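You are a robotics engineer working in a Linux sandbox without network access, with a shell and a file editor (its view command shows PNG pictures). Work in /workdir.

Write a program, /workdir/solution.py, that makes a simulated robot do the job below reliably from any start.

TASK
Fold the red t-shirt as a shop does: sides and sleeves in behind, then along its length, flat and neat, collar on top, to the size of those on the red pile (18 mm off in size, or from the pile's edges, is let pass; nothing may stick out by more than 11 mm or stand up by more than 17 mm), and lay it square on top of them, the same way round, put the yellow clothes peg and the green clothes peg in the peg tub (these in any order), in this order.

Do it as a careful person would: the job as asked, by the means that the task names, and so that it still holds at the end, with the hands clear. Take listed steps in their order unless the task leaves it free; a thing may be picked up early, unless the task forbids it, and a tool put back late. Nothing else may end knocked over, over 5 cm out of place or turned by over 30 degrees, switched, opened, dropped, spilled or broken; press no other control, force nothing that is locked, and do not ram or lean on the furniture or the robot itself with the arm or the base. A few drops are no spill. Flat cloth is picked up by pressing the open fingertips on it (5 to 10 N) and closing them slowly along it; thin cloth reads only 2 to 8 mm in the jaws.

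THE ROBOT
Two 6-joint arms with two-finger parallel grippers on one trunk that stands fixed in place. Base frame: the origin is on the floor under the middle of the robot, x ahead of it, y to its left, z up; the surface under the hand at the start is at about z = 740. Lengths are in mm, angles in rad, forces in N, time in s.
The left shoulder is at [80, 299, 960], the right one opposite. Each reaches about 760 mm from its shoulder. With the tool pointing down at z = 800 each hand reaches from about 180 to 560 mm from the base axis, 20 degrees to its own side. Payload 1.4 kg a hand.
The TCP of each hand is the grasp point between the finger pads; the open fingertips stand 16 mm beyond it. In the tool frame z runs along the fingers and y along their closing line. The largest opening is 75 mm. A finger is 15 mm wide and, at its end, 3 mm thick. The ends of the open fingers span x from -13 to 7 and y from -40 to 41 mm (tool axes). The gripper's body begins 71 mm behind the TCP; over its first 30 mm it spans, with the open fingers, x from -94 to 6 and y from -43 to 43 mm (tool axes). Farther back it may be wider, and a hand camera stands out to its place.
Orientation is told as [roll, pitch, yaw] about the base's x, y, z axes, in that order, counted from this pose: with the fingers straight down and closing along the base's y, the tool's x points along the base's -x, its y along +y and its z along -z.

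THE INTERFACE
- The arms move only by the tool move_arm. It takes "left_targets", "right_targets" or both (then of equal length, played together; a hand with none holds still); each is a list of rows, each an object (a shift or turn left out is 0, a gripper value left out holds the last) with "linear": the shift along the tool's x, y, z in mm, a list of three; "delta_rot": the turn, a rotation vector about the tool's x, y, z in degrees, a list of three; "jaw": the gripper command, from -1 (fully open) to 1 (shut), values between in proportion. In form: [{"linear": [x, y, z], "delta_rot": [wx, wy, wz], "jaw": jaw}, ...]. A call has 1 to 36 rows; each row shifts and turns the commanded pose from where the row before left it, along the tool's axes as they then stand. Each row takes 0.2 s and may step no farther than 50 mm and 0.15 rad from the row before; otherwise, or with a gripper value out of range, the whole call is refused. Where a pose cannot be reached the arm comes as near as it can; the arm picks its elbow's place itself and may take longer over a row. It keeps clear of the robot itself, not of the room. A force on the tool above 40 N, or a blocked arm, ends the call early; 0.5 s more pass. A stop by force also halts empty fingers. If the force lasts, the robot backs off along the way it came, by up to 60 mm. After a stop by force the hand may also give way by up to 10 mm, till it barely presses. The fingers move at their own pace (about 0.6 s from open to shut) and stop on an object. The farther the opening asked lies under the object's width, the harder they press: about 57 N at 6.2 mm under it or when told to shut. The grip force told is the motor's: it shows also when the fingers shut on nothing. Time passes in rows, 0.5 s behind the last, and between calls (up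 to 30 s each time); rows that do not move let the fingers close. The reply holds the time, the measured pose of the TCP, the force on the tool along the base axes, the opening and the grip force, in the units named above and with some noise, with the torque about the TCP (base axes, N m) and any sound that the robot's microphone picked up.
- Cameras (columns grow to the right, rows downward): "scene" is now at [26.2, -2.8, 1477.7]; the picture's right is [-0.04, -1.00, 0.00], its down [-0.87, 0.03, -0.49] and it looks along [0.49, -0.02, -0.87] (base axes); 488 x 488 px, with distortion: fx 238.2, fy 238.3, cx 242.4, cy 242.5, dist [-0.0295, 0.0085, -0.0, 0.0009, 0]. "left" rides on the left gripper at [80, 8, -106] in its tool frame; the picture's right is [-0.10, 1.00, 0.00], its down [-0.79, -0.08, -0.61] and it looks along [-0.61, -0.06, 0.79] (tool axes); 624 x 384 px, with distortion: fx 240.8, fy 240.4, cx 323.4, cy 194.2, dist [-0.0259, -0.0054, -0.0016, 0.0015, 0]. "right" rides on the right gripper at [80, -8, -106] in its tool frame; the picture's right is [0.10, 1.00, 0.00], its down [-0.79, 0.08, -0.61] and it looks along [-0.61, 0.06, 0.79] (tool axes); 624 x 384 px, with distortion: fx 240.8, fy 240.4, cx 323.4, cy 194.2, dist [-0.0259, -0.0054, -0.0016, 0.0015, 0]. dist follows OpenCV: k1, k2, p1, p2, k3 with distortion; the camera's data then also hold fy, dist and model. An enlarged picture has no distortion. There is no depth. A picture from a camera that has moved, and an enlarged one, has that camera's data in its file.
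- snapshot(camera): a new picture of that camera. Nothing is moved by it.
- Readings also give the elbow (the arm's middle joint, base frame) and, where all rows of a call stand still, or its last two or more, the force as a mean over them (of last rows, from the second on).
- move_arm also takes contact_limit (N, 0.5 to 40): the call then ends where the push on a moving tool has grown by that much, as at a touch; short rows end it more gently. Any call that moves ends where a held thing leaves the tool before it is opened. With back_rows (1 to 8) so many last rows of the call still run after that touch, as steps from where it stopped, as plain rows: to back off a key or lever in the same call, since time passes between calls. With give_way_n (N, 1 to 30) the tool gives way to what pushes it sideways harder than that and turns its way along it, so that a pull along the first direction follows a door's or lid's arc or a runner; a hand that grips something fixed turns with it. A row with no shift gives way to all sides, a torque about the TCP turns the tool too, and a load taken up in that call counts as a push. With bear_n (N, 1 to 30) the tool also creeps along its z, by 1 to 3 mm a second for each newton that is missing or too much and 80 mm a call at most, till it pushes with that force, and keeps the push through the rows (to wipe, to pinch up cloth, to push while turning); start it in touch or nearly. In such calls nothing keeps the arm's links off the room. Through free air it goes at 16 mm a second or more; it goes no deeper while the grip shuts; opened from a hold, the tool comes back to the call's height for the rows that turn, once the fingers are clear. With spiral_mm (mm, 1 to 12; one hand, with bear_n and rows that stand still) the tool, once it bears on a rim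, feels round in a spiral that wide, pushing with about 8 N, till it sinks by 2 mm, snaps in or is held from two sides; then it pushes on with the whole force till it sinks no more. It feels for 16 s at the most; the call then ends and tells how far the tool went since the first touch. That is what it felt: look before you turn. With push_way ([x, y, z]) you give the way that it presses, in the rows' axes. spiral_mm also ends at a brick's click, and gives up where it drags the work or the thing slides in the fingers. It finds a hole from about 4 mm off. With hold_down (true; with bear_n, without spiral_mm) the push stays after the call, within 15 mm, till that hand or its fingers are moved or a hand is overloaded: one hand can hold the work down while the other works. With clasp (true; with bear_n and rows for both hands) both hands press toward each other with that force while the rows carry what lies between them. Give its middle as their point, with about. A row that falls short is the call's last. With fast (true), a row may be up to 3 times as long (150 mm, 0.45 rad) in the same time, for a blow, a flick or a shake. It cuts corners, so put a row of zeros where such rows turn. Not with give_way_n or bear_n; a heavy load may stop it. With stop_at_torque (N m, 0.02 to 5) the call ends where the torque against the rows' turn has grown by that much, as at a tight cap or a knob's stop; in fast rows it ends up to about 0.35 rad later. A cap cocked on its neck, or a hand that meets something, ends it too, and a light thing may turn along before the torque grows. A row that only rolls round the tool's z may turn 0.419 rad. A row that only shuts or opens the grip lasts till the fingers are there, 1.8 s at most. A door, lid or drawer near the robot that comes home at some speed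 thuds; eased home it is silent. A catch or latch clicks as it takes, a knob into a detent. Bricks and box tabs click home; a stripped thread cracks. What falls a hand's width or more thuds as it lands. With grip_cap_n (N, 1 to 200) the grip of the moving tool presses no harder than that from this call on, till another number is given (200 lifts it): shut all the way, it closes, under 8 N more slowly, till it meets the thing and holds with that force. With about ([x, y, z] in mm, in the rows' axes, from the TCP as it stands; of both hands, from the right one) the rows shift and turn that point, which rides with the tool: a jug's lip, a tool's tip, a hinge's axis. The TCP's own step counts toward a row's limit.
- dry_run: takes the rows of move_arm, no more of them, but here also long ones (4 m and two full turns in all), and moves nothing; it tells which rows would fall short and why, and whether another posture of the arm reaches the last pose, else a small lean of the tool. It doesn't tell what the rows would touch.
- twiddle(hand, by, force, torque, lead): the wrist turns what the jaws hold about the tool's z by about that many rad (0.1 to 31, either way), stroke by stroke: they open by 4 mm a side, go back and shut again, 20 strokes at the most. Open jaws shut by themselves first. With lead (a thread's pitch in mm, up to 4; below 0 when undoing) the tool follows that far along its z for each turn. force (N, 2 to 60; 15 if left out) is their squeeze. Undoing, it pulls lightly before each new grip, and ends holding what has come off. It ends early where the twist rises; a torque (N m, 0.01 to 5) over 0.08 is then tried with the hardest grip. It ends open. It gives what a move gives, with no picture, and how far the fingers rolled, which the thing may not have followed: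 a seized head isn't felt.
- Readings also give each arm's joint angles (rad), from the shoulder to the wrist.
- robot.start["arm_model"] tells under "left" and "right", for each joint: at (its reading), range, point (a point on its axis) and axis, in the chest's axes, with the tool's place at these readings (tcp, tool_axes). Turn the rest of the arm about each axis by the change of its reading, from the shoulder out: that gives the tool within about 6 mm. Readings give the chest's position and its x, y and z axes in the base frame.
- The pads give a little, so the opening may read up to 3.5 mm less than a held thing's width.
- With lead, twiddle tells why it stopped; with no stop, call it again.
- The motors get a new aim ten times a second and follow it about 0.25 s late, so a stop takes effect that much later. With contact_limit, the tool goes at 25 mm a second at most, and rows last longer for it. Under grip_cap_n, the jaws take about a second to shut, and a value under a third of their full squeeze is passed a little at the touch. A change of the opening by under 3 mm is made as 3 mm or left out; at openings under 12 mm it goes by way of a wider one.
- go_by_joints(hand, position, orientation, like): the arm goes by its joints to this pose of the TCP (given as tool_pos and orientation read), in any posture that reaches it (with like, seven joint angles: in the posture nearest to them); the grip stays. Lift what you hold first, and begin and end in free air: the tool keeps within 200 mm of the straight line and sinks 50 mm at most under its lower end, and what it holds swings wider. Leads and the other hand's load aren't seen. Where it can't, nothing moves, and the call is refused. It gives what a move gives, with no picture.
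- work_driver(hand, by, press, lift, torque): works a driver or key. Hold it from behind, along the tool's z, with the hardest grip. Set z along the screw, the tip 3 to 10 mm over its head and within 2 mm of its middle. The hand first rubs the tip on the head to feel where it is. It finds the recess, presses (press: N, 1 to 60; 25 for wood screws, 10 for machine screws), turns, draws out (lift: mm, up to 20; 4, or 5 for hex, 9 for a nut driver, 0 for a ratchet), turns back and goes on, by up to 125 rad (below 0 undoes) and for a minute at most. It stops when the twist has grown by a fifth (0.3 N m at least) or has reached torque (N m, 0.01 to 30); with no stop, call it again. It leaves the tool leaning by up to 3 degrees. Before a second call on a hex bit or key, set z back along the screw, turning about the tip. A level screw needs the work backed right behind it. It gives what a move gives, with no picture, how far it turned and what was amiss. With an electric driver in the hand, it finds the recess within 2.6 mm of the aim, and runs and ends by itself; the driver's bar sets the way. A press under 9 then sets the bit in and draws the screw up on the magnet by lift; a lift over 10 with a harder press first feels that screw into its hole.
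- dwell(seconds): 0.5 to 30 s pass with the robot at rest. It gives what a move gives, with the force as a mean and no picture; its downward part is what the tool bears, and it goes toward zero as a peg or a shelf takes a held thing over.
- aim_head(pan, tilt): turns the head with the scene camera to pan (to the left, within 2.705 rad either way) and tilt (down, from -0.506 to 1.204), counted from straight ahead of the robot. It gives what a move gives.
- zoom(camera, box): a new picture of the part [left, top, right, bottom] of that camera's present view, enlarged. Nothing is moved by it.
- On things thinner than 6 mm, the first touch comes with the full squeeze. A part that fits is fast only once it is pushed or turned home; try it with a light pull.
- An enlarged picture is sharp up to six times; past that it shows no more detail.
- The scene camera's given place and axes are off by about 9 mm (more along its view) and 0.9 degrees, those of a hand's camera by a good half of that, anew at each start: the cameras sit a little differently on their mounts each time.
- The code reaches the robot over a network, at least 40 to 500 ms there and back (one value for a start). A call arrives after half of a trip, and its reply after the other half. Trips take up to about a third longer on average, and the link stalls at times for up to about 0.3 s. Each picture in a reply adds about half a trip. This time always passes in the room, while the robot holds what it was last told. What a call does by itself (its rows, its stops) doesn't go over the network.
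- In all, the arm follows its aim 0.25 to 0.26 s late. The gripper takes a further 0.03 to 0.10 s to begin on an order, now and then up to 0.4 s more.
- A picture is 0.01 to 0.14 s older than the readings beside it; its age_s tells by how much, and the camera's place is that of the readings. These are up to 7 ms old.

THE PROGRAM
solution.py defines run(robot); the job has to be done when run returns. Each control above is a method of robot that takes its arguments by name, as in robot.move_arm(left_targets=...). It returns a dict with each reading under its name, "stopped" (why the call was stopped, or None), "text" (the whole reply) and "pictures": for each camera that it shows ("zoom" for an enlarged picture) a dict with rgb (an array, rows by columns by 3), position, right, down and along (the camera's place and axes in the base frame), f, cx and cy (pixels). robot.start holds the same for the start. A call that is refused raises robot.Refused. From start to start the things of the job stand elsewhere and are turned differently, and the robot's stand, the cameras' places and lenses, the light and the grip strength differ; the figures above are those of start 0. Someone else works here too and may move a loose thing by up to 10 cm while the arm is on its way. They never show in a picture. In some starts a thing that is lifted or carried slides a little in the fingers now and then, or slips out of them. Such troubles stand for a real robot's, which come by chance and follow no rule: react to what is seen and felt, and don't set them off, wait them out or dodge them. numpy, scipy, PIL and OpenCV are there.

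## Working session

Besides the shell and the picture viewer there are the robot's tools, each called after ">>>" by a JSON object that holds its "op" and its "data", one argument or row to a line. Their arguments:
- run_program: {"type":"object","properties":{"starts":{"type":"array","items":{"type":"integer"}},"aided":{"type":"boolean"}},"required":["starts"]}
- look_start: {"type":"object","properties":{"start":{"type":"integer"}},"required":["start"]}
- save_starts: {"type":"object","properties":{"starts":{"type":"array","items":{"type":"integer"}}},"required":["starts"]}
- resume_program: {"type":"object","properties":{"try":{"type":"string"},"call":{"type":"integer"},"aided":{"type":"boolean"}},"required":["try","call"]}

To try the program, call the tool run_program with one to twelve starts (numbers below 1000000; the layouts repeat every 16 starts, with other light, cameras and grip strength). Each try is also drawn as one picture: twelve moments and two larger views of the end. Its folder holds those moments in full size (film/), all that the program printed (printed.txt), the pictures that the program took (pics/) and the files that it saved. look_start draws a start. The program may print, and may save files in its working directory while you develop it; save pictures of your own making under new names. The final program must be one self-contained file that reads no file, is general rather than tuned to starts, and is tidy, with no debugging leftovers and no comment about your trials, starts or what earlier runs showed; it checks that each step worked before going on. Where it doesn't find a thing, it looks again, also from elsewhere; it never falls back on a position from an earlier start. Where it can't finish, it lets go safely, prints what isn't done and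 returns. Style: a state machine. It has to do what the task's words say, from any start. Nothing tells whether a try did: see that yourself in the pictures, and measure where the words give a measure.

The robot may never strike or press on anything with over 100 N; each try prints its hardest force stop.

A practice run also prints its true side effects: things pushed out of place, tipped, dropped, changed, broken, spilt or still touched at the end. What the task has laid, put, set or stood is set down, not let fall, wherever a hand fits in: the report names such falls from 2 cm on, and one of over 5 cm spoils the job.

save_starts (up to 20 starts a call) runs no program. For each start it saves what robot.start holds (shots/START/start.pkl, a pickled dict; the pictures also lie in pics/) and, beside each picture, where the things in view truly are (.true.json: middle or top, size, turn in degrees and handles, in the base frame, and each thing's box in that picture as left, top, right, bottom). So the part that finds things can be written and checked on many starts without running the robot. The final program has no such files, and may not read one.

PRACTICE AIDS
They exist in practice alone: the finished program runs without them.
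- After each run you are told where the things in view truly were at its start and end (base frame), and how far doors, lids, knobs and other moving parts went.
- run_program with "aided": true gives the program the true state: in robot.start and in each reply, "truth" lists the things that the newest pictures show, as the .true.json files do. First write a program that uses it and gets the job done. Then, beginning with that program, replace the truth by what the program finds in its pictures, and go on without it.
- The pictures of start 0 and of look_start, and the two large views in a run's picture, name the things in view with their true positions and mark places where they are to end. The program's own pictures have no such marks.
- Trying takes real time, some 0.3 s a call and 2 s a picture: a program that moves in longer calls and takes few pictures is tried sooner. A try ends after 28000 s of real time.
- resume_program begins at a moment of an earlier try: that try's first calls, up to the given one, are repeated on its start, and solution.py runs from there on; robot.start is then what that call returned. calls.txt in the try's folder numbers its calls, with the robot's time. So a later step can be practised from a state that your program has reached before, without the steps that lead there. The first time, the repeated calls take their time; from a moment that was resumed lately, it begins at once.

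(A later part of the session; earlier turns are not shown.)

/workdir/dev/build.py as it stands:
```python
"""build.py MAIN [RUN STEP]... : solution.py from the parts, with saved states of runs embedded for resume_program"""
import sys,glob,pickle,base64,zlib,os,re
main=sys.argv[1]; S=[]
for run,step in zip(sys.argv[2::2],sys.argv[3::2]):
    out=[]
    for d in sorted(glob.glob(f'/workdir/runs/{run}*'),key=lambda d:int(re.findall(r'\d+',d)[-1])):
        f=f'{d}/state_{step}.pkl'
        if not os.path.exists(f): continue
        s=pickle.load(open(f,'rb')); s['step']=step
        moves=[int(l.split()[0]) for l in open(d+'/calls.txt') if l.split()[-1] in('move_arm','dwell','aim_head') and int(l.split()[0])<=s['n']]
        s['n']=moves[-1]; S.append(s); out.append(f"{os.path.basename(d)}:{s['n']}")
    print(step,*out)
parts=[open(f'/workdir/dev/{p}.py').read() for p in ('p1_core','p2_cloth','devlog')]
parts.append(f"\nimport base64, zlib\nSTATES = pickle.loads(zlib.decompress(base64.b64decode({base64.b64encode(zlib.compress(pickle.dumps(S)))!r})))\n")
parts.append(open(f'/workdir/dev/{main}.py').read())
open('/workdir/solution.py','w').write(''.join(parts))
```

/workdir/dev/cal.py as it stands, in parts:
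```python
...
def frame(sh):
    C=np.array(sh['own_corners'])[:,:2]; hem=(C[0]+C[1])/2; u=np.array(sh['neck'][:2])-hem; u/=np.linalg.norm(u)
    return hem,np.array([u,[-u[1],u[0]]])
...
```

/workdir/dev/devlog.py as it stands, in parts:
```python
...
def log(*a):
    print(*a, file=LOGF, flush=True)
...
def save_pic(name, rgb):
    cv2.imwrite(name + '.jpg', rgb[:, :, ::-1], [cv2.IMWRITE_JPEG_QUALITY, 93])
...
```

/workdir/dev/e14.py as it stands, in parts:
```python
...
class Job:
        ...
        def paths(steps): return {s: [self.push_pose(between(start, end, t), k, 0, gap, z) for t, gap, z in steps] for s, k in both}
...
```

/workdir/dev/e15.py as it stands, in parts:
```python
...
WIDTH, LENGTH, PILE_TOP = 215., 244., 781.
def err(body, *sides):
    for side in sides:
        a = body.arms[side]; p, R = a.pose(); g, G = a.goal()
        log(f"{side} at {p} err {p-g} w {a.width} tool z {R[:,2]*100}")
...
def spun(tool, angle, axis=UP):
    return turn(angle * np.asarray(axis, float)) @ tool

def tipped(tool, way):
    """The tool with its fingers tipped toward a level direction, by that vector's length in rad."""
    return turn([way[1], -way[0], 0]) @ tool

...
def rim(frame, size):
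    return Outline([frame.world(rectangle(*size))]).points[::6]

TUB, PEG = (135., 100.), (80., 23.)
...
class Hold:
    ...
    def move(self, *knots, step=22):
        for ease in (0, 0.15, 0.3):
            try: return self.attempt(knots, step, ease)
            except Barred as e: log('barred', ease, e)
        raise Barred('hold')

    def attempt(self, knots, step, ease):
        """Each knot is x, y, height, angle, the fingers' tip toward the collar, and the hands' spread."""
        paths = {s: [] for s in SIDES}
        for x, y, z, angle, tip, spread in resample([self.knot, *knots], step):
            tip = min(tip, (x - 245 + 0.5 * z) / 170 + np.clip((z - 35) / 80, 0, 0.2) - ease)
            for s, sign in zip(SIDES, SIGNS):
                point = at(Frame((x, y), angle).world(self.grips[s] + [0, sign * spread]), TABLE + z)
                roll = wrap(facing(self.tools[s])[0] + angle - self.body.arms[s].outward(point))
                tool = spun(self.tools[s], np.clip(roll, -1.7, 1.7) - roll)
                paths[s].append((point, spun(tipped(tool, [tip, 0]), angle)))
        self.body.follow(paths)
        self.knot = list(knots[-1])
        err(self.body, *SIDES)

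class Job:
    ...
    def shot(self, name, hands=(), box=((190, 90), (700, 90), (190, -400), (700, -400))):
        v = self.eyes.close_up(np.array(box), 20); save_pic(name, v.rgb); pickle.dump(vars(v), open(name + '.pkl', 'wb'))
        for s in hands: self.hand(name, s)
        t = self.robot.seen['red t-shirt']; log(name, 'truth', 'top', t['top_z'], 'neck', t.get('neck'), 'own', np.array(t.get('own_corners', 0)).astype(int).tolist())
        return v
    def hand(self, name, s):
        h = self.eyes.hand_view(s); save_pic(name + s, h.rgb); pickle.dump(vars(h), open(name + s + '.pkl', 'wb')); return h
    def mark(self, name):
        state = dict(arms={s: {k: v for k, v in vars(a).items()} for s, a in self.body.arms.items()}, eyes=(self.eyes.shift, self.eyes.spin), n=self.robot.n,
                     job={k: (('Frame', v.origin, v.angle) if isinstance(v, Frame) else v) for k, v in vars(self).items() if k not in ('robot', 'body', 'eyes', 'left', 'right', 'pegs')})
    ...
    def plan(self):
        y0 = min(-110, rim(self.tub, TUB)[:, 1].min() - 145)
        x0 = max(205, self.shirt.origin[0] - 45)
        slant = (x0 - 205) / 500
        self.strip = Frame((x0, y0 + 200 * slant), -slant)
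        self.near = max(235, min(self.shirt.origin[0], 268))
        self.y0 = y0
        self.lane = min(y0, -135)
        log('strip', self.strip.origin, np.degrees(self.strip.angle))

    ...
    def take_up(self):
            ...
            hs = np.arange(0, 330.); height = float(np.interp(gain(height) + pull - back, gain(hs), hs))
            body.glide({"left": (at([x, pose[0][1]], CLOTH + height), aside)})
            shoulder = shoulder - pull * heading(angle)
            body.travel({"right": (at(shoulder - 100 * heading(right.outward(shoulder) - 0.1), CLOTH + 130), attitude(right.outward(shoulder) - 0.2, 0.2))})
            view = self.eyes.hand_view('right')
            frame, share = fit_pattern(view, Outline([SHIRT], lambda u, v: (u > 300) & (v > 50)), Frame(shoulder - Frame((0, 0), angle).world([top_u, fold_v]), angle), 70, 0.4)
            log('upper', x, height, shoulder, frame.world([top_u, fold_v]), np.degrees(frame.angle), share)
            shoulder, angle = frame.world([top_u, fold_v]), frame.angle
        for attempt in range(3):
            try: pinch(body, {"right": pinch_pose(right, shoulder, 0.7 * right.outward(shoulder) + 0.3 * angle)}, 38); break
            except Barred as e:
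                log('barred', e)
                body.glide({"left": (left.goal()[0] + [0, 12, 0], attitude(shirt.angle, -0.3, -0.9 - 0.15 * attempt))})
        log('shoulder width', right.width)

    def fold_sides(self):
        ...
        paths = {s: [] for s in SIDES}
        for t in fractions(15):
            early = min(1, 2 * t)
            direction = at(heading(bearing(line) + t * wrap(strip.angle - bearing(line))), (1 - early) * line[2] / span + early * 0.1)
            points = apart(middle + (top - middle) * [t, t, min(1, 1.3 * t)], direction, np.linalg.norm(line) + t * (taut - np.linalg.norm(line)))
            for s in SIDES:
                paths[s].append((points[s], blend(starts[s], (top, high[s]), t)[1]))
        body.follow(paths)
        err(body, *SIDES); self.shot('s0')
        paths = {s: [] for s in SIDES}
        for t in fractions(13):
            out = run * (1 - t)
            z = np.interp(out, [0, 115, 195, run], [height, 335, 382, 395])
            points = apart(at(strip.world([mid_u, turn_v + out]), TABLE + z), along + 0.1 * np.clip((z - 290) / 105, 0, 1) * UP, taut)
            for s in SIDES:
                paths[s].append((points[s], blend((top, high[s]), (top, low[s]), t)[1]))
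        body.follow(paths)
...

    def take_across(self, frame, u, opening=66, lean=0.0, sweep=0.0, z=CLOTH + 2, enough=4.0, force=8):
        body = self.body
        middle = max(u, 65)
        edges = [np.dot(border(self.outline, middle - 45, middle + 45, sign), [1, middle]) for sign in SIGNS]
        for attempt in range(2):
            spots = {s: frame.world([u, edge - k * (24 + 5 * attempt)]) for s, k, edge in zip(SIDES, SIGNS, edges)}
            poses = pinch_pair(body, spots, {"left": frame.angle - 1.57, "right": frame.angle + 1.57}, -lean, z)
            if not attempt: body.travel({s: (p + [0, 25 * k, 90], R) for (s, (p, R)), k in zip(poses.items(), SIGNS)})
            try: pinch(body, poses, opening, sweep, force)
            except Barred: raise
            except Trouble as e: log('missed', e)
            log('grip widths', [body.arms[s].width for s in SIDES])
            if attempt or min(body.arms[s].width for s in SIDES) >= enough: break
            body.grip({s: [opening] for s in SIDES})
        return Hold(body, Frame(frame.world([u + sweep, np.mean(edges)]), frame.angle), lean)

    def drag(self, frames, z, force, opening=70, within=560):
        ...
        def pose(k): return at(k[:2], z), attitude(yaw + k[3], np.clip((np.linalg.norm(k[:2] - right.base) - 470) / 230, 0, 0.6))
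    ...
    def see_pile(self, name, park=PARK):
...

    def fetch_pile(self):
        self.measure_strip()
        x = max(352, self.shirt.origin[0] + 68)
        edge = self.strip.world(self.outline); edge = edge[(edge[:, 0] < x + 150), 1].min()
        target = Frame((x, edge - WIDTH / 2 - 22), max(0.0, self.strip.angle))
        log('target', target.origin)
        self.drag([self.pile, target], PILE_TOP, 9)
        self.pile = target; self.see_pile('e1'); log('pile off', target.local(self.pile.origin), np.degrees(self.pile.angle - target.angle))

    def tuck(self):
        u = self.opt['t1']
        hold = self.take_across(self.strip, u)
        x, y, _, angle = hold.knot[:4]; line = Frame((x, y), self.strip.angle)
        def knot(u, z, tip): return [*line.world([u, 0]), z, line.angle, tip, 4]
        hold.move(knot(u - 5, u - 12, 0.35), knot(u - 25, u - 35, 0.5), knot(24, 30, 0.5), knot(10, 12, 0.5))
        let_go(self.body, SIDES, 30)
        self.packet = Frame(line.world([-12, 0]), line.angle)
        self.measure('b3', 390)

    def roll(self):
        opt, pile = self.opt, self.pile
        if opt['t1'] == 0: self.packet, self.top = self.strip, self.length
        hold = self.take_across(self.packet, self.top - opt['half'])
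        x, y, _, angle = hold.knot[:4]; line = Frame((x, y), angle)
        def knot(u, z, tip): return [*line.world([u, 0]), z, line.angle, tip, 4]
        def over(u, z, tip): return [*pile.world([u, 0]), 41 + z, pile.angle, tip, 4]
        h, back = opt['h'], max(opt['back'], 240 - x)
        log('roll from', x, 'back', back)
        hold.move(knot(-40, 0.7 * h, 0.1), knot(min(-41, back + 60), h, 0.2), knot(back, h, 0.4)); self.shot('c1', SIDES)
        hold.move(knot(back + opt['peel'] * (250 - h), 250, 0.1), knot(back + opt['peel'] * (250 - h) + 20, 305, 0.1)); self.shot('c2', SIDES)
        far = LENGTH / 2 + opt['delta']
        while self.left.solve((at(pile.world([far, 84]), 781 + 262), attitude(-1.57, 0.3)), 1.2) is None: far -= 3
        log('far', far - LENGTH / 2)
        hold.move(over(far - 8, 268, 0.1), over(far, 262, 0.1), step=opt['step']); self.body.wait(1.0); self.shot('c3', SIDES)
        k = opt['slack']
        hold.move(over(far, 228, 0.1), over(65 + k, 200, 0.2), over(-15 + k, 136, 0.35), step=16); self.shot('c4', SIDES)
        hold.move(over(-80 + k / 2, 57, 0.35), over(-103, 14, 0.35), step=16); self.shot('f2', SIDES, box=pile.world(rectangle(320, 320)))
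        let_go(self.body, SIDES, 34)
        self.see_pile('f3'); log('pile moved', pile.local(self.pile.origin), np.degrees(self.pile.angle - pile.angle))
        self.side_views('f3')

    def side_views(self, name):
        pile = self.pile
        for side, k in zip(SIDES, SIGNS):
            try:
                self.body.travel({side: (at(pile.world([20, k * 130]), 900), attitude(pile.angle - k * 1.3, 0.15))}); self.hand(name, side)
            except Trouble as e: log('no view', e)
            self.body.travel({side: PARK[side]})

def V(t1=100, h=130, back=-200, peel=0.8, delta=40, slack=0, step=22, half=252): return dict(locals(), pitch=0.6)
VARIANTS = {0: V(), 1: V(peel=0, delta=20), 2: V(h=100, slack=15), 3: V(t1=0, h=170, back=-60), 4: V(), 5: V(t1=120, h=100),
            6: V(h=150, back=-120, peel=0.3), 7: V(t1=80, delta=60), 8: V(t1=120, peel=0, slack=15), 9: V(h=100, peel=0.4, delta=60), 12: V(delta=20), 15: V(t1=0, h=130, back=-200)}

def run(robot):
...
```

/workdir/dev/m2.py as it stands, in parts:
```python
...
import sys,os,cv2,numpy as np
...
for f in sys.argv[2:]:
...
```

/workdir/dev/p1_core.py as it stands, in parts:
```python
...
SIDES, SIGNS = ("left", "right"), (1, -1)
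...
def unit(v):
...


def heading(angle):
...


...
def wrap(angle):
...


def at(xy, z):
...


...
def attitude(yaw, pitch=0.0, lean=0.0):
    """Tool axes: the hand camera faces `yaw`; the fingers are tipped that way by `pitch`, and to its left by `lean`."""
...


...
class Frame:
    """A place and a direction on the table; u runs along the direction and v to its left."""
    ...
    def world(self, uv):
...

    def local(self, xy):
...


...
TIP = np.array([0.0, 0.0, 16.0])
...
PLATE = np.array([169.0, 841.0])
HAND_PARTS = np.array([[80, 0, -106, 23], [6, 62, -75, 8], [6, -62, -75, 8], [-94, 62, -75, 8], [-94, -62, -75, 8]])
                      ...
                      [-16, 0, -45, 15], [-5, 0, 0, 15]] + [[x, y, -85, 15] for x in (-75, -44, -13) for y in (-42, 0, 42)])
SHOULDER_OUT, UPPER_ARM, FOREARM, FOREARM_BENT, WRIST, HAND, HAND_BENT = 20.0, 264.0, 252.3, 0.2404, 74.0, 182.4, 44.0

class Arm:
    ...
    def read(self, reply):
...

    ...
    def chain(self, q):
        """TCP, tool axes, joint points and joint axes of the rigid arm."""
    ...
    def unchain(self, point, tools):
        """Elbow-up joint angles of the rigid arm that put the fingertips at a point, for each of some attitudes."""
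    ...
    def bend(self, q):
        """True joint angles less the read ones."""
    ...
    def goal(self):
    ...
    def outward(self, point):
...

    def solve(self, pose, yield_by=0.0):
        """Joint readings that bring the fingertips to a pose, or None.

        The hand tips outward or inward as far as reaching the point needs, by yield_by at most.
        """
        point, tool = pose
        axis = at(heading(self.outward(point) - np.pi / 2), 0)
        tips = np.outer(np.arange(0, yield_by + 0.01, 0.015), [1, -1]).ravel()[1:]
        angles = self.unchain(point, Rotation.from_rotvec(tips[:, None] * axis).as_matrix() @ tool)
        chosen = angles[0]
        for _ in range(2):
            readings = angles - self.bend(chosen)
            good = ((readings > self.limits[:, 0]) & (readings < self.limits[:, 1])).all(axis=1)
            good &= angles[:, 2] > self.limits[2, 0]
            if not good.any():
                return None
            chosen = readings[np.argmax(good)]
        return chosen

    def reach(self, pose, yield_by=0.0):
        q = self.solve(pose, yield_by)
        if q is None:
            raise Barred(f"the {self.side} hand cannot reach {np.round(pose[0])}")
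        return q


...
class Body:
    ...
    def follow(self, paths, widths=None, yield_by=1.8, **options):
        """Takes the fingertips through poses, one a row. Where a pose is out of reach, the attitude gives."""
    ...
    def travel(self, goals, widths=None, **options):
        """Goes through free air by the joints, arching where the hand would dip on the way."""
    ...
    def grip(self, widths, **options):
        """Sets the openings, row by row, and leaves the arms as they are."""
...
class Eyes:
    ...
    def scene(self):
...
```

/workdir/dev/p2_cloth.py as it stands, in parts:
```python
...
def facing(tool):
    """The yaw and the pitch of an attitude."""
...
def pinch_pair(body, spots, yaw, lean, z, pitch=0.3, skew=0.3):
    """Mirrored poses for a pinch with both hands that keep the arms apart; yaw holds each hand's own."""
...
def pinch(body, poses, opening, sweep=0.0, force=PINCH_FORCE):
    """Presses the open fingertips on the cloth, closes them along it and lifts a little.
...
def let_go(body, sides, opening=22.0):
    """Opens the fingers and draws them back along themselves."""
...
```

View /tmp/a.png

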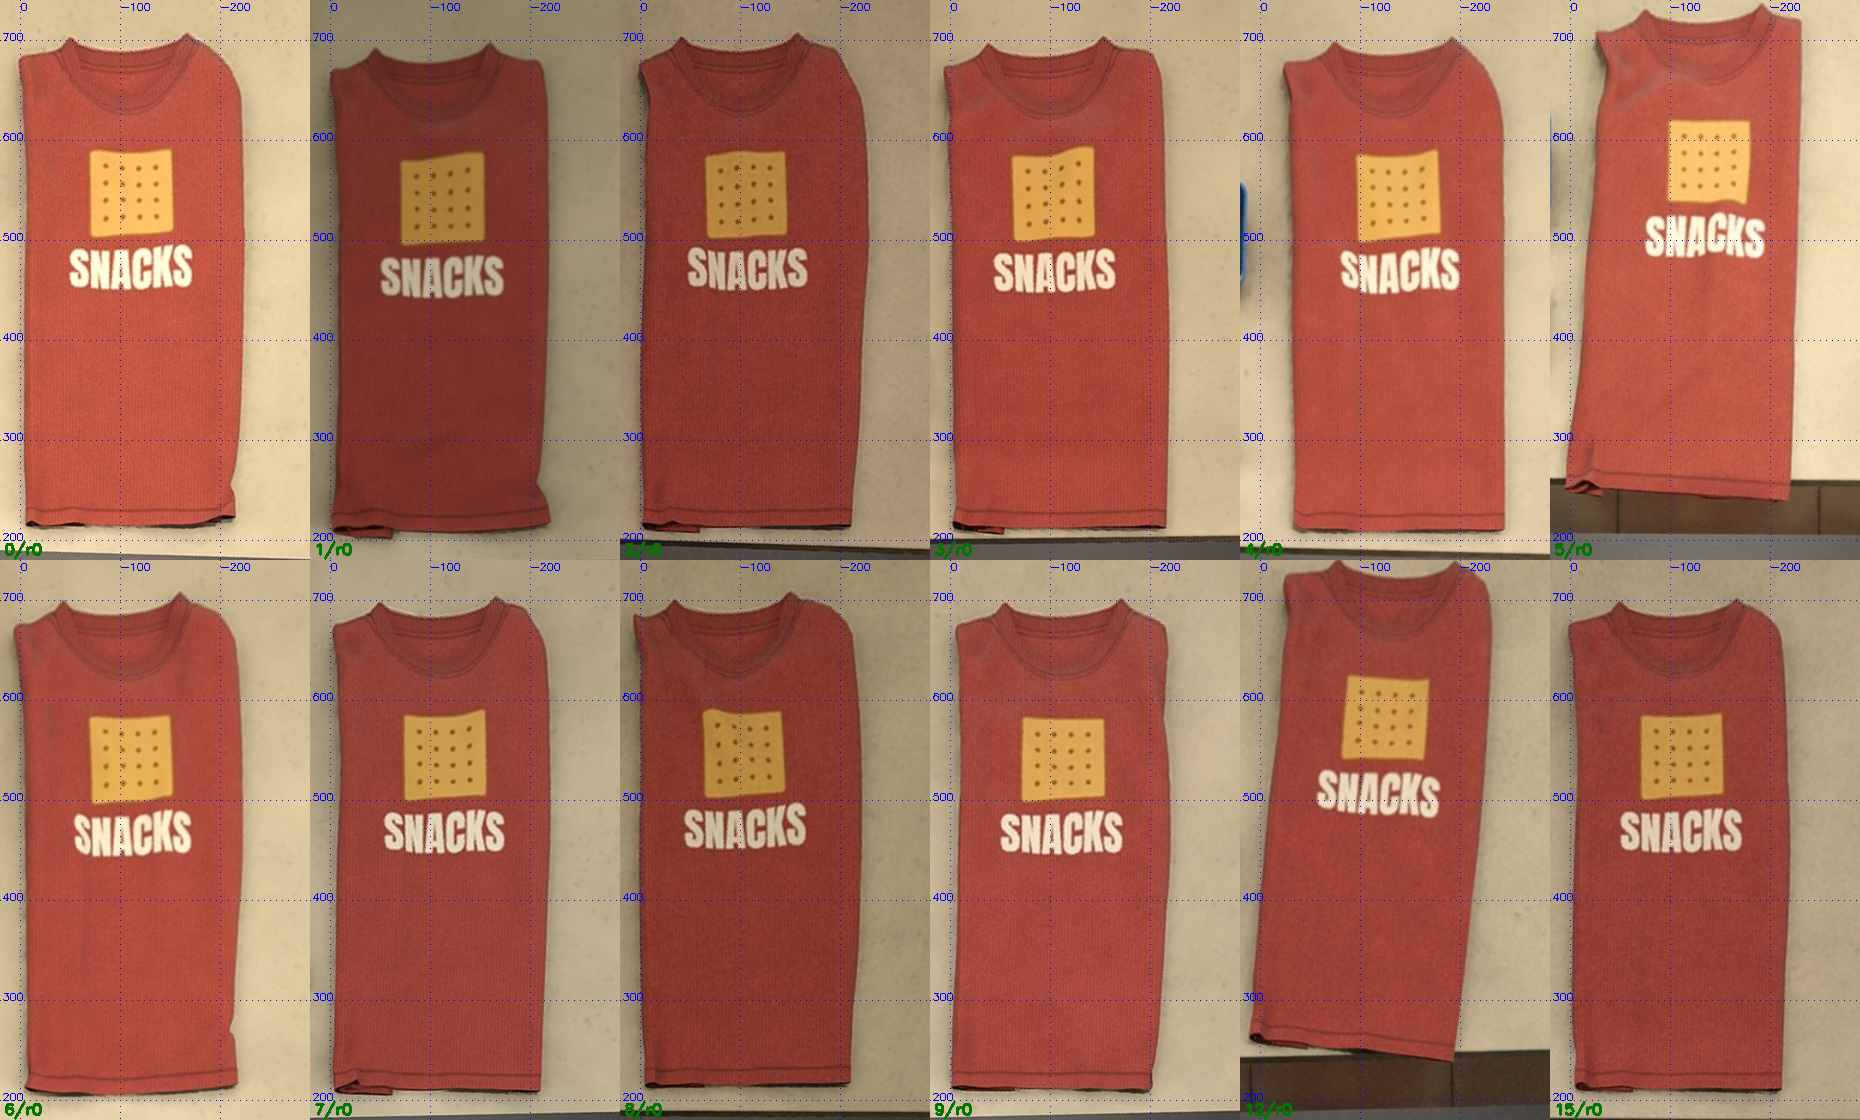

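```bash
cd /workdir
python3 - <<'E'
s=open('/workdir/dev/e15.py').read()
s=s.replace("y0 = min(-110, rim(self.tub, TUB)[:, 1].min() - 145)","y0 = min(self.opt['lane'], rim(self.tub, TUB)[:, 1].min() - 140)")
s=s.replace("enough=4.0, force=8):","enough=5.8, force=8):")
s=s.replace('''        for attempt in range(2):
            spots = {s: frame.world([u, edge - k * (24 + 5 * attempt)]) for s, k, edge in zip(SIDES, SIGNS, edges)}
            poses = pinch_pair(body, spots, {"left": frame.angle - 1.57, "right": frame.angle + 1.57}, -lean, z)
''','''        for attempt in range(3):
            spots = {s: frame.world([u, edge - k * (inside + 3 * attempt)]) for s, k, edge, inside in zip(SIDES, SIGNS, edges, self.opt['inside'])}
            poses = pinch_pair(body, spots, {"left": frame.angle - 1.57, "right": frame.angle + 1.57}, -lean, z, 0.4)
''')
s=s.replace("try: pinch(body, poses, opening, sweep, force)","try: pinch(body, poses, opening, sweep, force + 2 * attempt)")
s=s.replace("if attempt or min(body.arms[s].width for s in SIDES) >= enough: break","if attempt == 2 or min(body.arms[s].width for s in SIDES) >= enough: break")
s=s.replace("edge - WIDTH / 2 - 22), max(0.0, self.strip.angle))","edge - WIDTH / 2 - 18), self.strip.angle + 0.06)")
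s=s.replace("hold = self.take_across(self.strip, u)","hold = self.take_across(self.strip, u, enough=4.5)")
i=s.index('    def roll(self)'); j=s.index('    def side_views')
s=s[:i]+'''    def roll(self):
        opt, pile = self.opt, self.pile
        if opt['t1'] == 0: self.packet, self.top = self.strip, self.length
        hold = self.take_across(self.packet, self.top - opt['half'])
        x, y, _, angle = hold.knot[:4]; line = Frame((x, y), angle)
        def knot(u, z, tip): return [*line.world([u, 0]), z, line.angle, tip, opt['spread']]
        def over(u, z, tip): return [*pile.world([u, 0]), 41 + z, pile.angle, tip, opt['spread']]
        h, back = opt['h'], max(opt['back'], 240 - x)
        log('roll from', x, 'back', back)
        hold.move(knot(-40, 0.7 * h, 0.1), knot(min(-41, back + 60), h, 0.2), knot(back, h, 0.4)); self.shot('c1')
        hold.move(knot(back + opt['peel'] * (250 - h), 250, 0.2), knot(back + opt['peel'] * (250 - h) + 20, 290, 0.2)); self.shot('c2', SIDES)
        far = LENGTH / 2 + opt['delta']
        while self.left.solve((at(pile.world([far, 84]), 781 + 255), attitude(-1.57, 0.3)), 1.2) is None: far -= 3
        log('far', far - LENGTH / 2)
        hold.move(over(far - 30, 258, 0.3), over(far, 255, 0.3), step=opt['step']); self.shot('c3', SIDES)
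        k = opt['slack']
        hold.move(over(far - 5, 225, 0.3), over(65 + k, 200, 0.3), over(-15 + k, 136, 0.35), step=16); self.shot('c4', SIDES)
        hold.move(over(-80 + k / 2, 57, 0.35), over(-103, 12, 0.35), step=16)
        if opt['release'] == 'side':
            self.body.grip({s: [30] for s in SIDES})
            goals = {s: self.body.arms[s].goal() for s in SIDES}
            self.body.follow({s: [(goals[s][0] + at(k * out * pile.axes[1], z), goals[s][1]) for out, z in ((10, 3), (22, 8), (34, 18), (40, 45), (40, 80))] for s, k in zip(SIDES, SIGNS)})
        else: let_go(self.body, SIDES, 34)
        self.see_pile('f3'); log('pile moved', pile.local(self.pile.origin), np.degrees(self.pile.angle - pile.angle))
        self.side_views('f3')

    def return_pile(self):
        home = self.home
        self.drag([self.pile, home], PILE_TOP + 8, self.opt['press'])
        self.body.travel({"right": (at(self.right.base + min(440, np.linalg.norm(home.origin - self.right.base) - 40) * unit(home.origin - self.right.base), 930), attitude(self.right.outward(home.origin), 0.0))}); self.hand('g1', 'right')
        self.pile = home; self.see_pile('g2', {"right": (np.array([230., -60, 930]), attitude(0.9))})
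        log('pile back', home.local(self.pile.origin), np.degrees(self.pile.angle - home.angle), 'lower', home.local(self.lower.origin))

'''+s[j:]
i=s.index('def V(')
s=s[:i]+'''def V(t1=100, h=130, back=-200, peel=0.8, delta=15, slack=0, step=22, half=250, lane=-90, spread=4, release='side', inside=(25, 32), press=8): return dict(locals())
VARIANTS = {0: V(), 1: V(peel=0, release='back'), 2: V(h=100, slack=15, lane=-110, press=5), 3: V(t1=0, h=170, back=-60, lane=-110), 4: V(delta=25, spread=9), 5: V(peel=0.4, slack=-10, release='back'),
            6: V(h=150, back=-120, peel=0.3, lane=-110, press=11), 7: V(inside=(38, 42), press=5), 8: V(spread=0, inside=(32, 38), release='back'), 9: V(h=100, peel=0, spread=9, delta=35), 12: V(inside=(18, 28)), 15: V(t1=0, h=130, back=-200)}

def run(robot):
    job = Job(robot)
    job.opt = dict(VARIANTS.get(job.lay, VARIANTS[0])); log(job.opt)
    names = ['setup', 'clear_pegs', 'take_up', 'fold_sides', 'fetch_pile', 'tuck', 'roll', 'return_pile']
    try:
        for name in names[names.index(job.first):]:
            if name == 'tuck' and not job.opt['t1']: continue
            job.mark(name); getattr(job, name)()
        job.mark('end')
    except Trouble as e:
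        print('trouble in', name, str(e)[:200]); log('trouble', e); save_pic('trouble', job.eyes.scene().rgb)
    print('t', job.robot.t)
'''
s=s.replace("err(body, *SIDES); self.shot('s0')","err(body, *SIDES)")
open('/workdir/dev/e15.py','w').write(s)
E
python3 dev/build.py e15 && LIM=6 python3 dev/t_fake.py 0 1 2 3 4 5 6 7 8 9 12 15; grep 'park\|trouble\|far \|no view' /tmp/f/log.txt | grep -v '^  #'
```

```text
0
   gap -7 left rail plate 9 12 attempt:938 move:924 roll:1221
trouble in roll the right hand cannot reach [ 256. -433.  838.]
t 142.10000000000036
1
   gap -7 left rail plate 9 12 attempt:938 move:924 roll:1221
trouble in roll the right hand cannot reach [ 249. -409.  893.]
t 140.10000000000045
2
trouble in roll the right hand cannot reach [ 256. -453.  838.]
t 155.29999999999978
3
   gap -2 left rail plate 9 12 attempt:938 move:924 roll:1221
trouble in roll the right hand cannot reach [ 256. -454.  838.]
t 104.10000000000076
4
trouble in roll the right hand cannot reach [ 256. -466.  838.]
t 144.10000000000025
5
trouble in roll the right hand cannot reach [ 245. -437.  893.]
t 158.29999999999967
6
   gap -2 left rail plate 9 12 attempt:938 move:924 roll:1221
trouble in roll the right hand cannot reach [ 256. -454.  838.]
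t 139.90000000000046
7
   gap -8 left rail plate 9 12 attempt:938 move:924 roll:1221
trouble in roll the right hand cannot reach [ 255. -424.  838.]
t 151.89999999999995
8
   gap -8 left rail plate 9 12 attempt:938 move:924 roll:1221
trouble in roll the right hand cannot reach [ 249. -399.  893.]
t 141.5000000000004
9
   gap -7 left rail plate 10 13 attempt:938 move:924 roll:1221
trouble in roll the right hand cannot reach [ 256. -439.  838.]
t 142.90000000000032
12
   gap -3 left rail plate 10 13 attempt:938 move:924 roll:1221
trouble in roll the right hand cannot reach [ 248. -435.  838.]
t 156.49999999999972
15
   gap -7 left rail plate 9 12 attempt:938 move:924 roll:1221
trouble in roll the right hand cannot reach [ 254. -433.  838.]
t 103.90000000000076
far 15.0
trouble the right hand cannot reach [ 256. -433.  838.]
far 15.0
trouble the right hand cannot reach [ 249. -409.  893.]
park [362.5  50. ] 23.739642907744
far 15.0
trouble the right hand cannot reach [ 256. -453.  838.]
far 15.0
trouble the right hand cannot reach [ 256. -454.  838.]
far 25.0
trouble the right hand cannot reach [ 256. -466.  838.]
park [389.5  40. ] 24.4391970042876
far 15.0
trouble the right hand cannot reach [ 245. -437.  893.]
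far 15.0
trouble the right hand cannot reach [ 256. -454.  838.]
park [310.  90.] 23.780819947669745
far 15.0
trouble the right hand cannot reach [ 255. -424.  838.]
far 15.0
trouble the right hand cannot reach [ 249. -399.  893.]
far 35.0
trouble the right hand cannot reach [ 256. -439.  838.]
park [383. 126.] 22.83546771795845
far 15.0
trouble the right hand cannot reach [ 248. -435.  838.]
far 15.0
trouble the right hand cannot reach [ 254. -433.  838.]
```

```bash
cd /workdir && python3 - <<'E'
s=open('/workdir/dev/p1_core.py').read()
i=s.index('    def solve(self, pose'); j=s.index('    def reach(self')
s=s[:i]+'''    def first_of(self, point, tools):
        """Joint readings for the first of some attitudes that the arm's joints and the base plate allow at a point."""
        angles = self.unchain(point, tools)
        parts = point + (HAND_PARTS[:, :3] - TIP) @ tools.transpose(0, 2, 1)
        chosen = angles[0]
        for _ in range(2):
            readings = angles - self.bend(chosen)
            (tcp, tool), (tip, true_tool) = self.chain(chosen)[:2], self.pose(chosen)
            gaps = (tcp + ((parts - tip) @ true_tool + TIP) @ tool.T)[..., [0, 2]] - PLATE
            good = ((readings > self.limits[:, 0]) & (readings < self.limits[:, 1])).all(axis=1)
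            good &= (angles[:, 2] > self.limits[2, 0]) & (gaps.max(axis=2) > HAND_PARTS[:, 3] + 3).all(axis=1)
            if not good.any():
                return None
            chosen = readings[np.argmax(good)]
        return chosen

    def solve(self, pose, yield_by=0.0):
        """Joint readings that bring the fingertips to a pose, or None.

        The hand turns away from the attitude as far as it must, by yield_by at most; it rather tips outward or inward.
        """
        point, tool = pose
        q = self.first_of(point, tool[None])
        if q is not None or not yield_by:
            return q
        tips = np.outer(np.arange(0.015, yield_by, 0.015), [1, -1]).ravel()
        others = TURNS[np.linalg.norm(TURNS, axis=1) < yield_by]
        turns = np.vstack([tips[:, None] * at(heading(self.outward(point) - np.pi / 2), 0), others])
        order = np.argsort(np.r_[np.abs(tips), 1.4 * np.linalg.norm(others, axis=1) + 0.05])
        return self.first_of(point, Rotation.from_rotvec(turns[order]).as_matrix() @ tool)

'''+s[j:]
s=s.replace("SHOULDER_OUT, UPPER_ARM,","TURNS = np.array(list(product(np.arange(-8, 9) * 0.07, repeat=3)))\nSHOULDER_OUT, UPPER_ARM,")
open('/workdir/dev/p1_core.py','w').write(s)
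s=open('/workdir/dev/e15.py').read()
s=s.replace("            tip = min(tip, (x - 245 + 0.5 * z) / 170 + np.clip((z - 35) / 80, 0, 0.2) - ease)\n","            tip -= ease\n")
s=s.replace("roll = wrap(facing(self.tools[s])[0] + angle - self.body.arms[s].outward(point))\n                tool = spun(self.tools[s], np.clip(roll, -1.7, 1.7) - roll)\n                paths[s].append((point, spun(tipped(tool, [tip, 0]), angle)))","paths[s].append((point, spun(tipped(self.tools[s], [tip, 0]), angle)))")
open('/workdir/dev/e15.py','w').write(s)
E
python3 dev/build.py e15 && LIM=6 python3 dev/t_fake.py 0 1 4 5 12 15; grep -v '^  #' /tmp/f/log.txt | tail -32 | grep -v truth | cut -c1-120
```

```text
0
   gap -7 left rail plate 10 13 attempt:949 move:937 roll:1232
t 181.0999999999985
1
   gap -7 left rail plate 10 13 attempt:949 move:937 roll:1232
t 180.4999999999985
4
t 185.69999999999823
5
t 200.4999999999976
12
   gap -3 left rail plate 11 14 attempt:949 move:937 roll:1232
t 198.0999999999977
15
   gap -7 left rail plate 10 13 attempt:949 move:937 roll:1232
t 142.7000000000004
grip widths [3, 3]
pinch left [460.1  -6.5 747.2] [-90.6  22.9]
pinch right [ 458.5 -151.5  747.2] [89.3 22.9]
closed left [-39.5  34.7 -50.6] 3 [ 0.  -0.4  0.6]
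closed right [-37.5 -18.8 -35.6] 3 [-0.8 -0.2  0.1]
grip widths [3, 3]
roll from 459.24942403881107 back -200
left at [259.9   0.  869.9] err [-0.1  0.1 -0. ] w 3 tool z [ 35.4 -39.3 -84.9]
right at [ 258.  -153.7  870.1] err [-0.1 -0.1  0.1] w 3 tool z [ 36.3  38.5 -84.8]
left at [ 375.8   -1.3 1029.9] err [-0.1  0.1 -0. ] w 3 tool z [ 17.8 -39.1 -90.3]
right at [ 374.2 -154.8 1030. ] err [-0.1 -0.1  0. ] w 3 tool z [ 18.7  38.7 -90.3]
far 15.0
left at [ 484.6 -228.6 1035.9] err [-0.1  0.1 -0. ] w 3 tool z [ 53.6 -68.1 -49.8]
right at [ 492.1 -381.8 1036. ] err [-0.1 -0.   0. ] w 3 tool z [ 30.4  39.2 -86.8]
left at [ 332.8 -236.   917. ] err [-0.1  0.1 -0. ] w 3 tool z [ 36.9 -44.1 -81.8]
right at [ 340.2 -389.2  917.1] err [-0.1  0.   0. ] w 3 tool z [ 34.6  29.8 -89. ]
left at [ 245.  -240.3  793. ] err [-0.1  0.1  0. ] w 3 tool z [ 33.4 -37.3 -86.5]
right at [ 252.2 -393.4  793.2] err [-0.2  0.1  0.1] w 3 tool z [ 29.1  15.1 -94.5]
piles [([np.float64(352.0), np.float64(-315.5075753822181), 771], np.float64(-87.19250680385898))]
pile moved [0. 0.] 0.0
===== return_pile 110
pressed [ -4.2  -1.1 -11.1] [-0.8 -0.2  0.1]
drag miss [ 15.2 -32.1] [-0.8 -0.2  0.1]
piles [([np.float64(383.0), np.float64(-490.99999999999994), 771], np.float64(-86.0))]
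pile back [0. 0.] 0.0 lower [0. 0.]
===== end 124
```

```bash
cd /workdir && sed -n 1232p solution.py | cut -c1-120; grep -n 'def bodygap' -A22 dev/clear2.py | cut -c1-200
```

```text
        hold.move(over(-80 + k / 2, 57, 0.35), over(-103, 12, 0.35), step=16)
3:def bodygap(arm,q,P,which=False):
4-    a,i=spheres(arm,q); k=i>=2; a,i=a[k],i[k]
5-    rad=np.r_[0,0,P[:6]][i]
6-    tcp,tool,p,ax=arm.chain(q)
7-    e=np.c_[a[:,0]-P[6],np.abs(a[:,1])-P[11],a[:,2]-P[7]]; plate=np.linalg.norm(np.maximum(e,0),axis=1)+np.minimum(e.max(1),0)-rad
8-    col=np.linalg.norm(a-np.c_[np.tile(arm.base+[P[10],0],(len(a),1)),np.clip(a[:,2],800,960)],axis=1)-rad-P[8]
9-    seg=p[2]-p[1]; t=np.clip((a-p[1])@seg/(seg@seg),0,1); up=np.linalg.norm(a-p[1]-t[:,None]*seg,axis=1)-rad-P[9]; up[i<3]=999
10-    M=np.c_[plate,col,up]; k=np.unravel_index(M.argmin(),M.shape)
11-    return (M.min(),NAMES[i[k[0]]],('plate','col','upper')[k[1]]) if which else M.min()
12-P0=np.array([47,43,30,20,20,15,165,838,60,45,0.,490])
13-if __name__=='__main__':
14-    from t_probe import *
15-    H=[];F=[]
16-    for A,k,Q,f,t in D:
17-        if k=='body':
18-            s=list(Q)[0]
19-            if f and f[0]==1: continue
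20-            if f: H.append((A[s],Q[s][f[0]-1],f[1]))
21-            else: F.append((A[s],Q[s][-1]))
22-    print(Counter(h[2] for h in H),len(F))
23-    r=least_squares(lambda r:np.r_[[bodygap(h[0],h[1],r)+5 for h in H],[min(0,bodygap(*h,r)) for h in F],(r-P0)/5],P0,loss='soft_l1',f_scale=5).x; print(r)
24-    G=[bodygap(h[0],h[1],r,True) for h in H]; print(np.percentile([g[0] for g in G],[0,5,25,50,75,95,100])); print(Counter(g[1:] for g in G))
25-    for g,h in zip(G,H):
```

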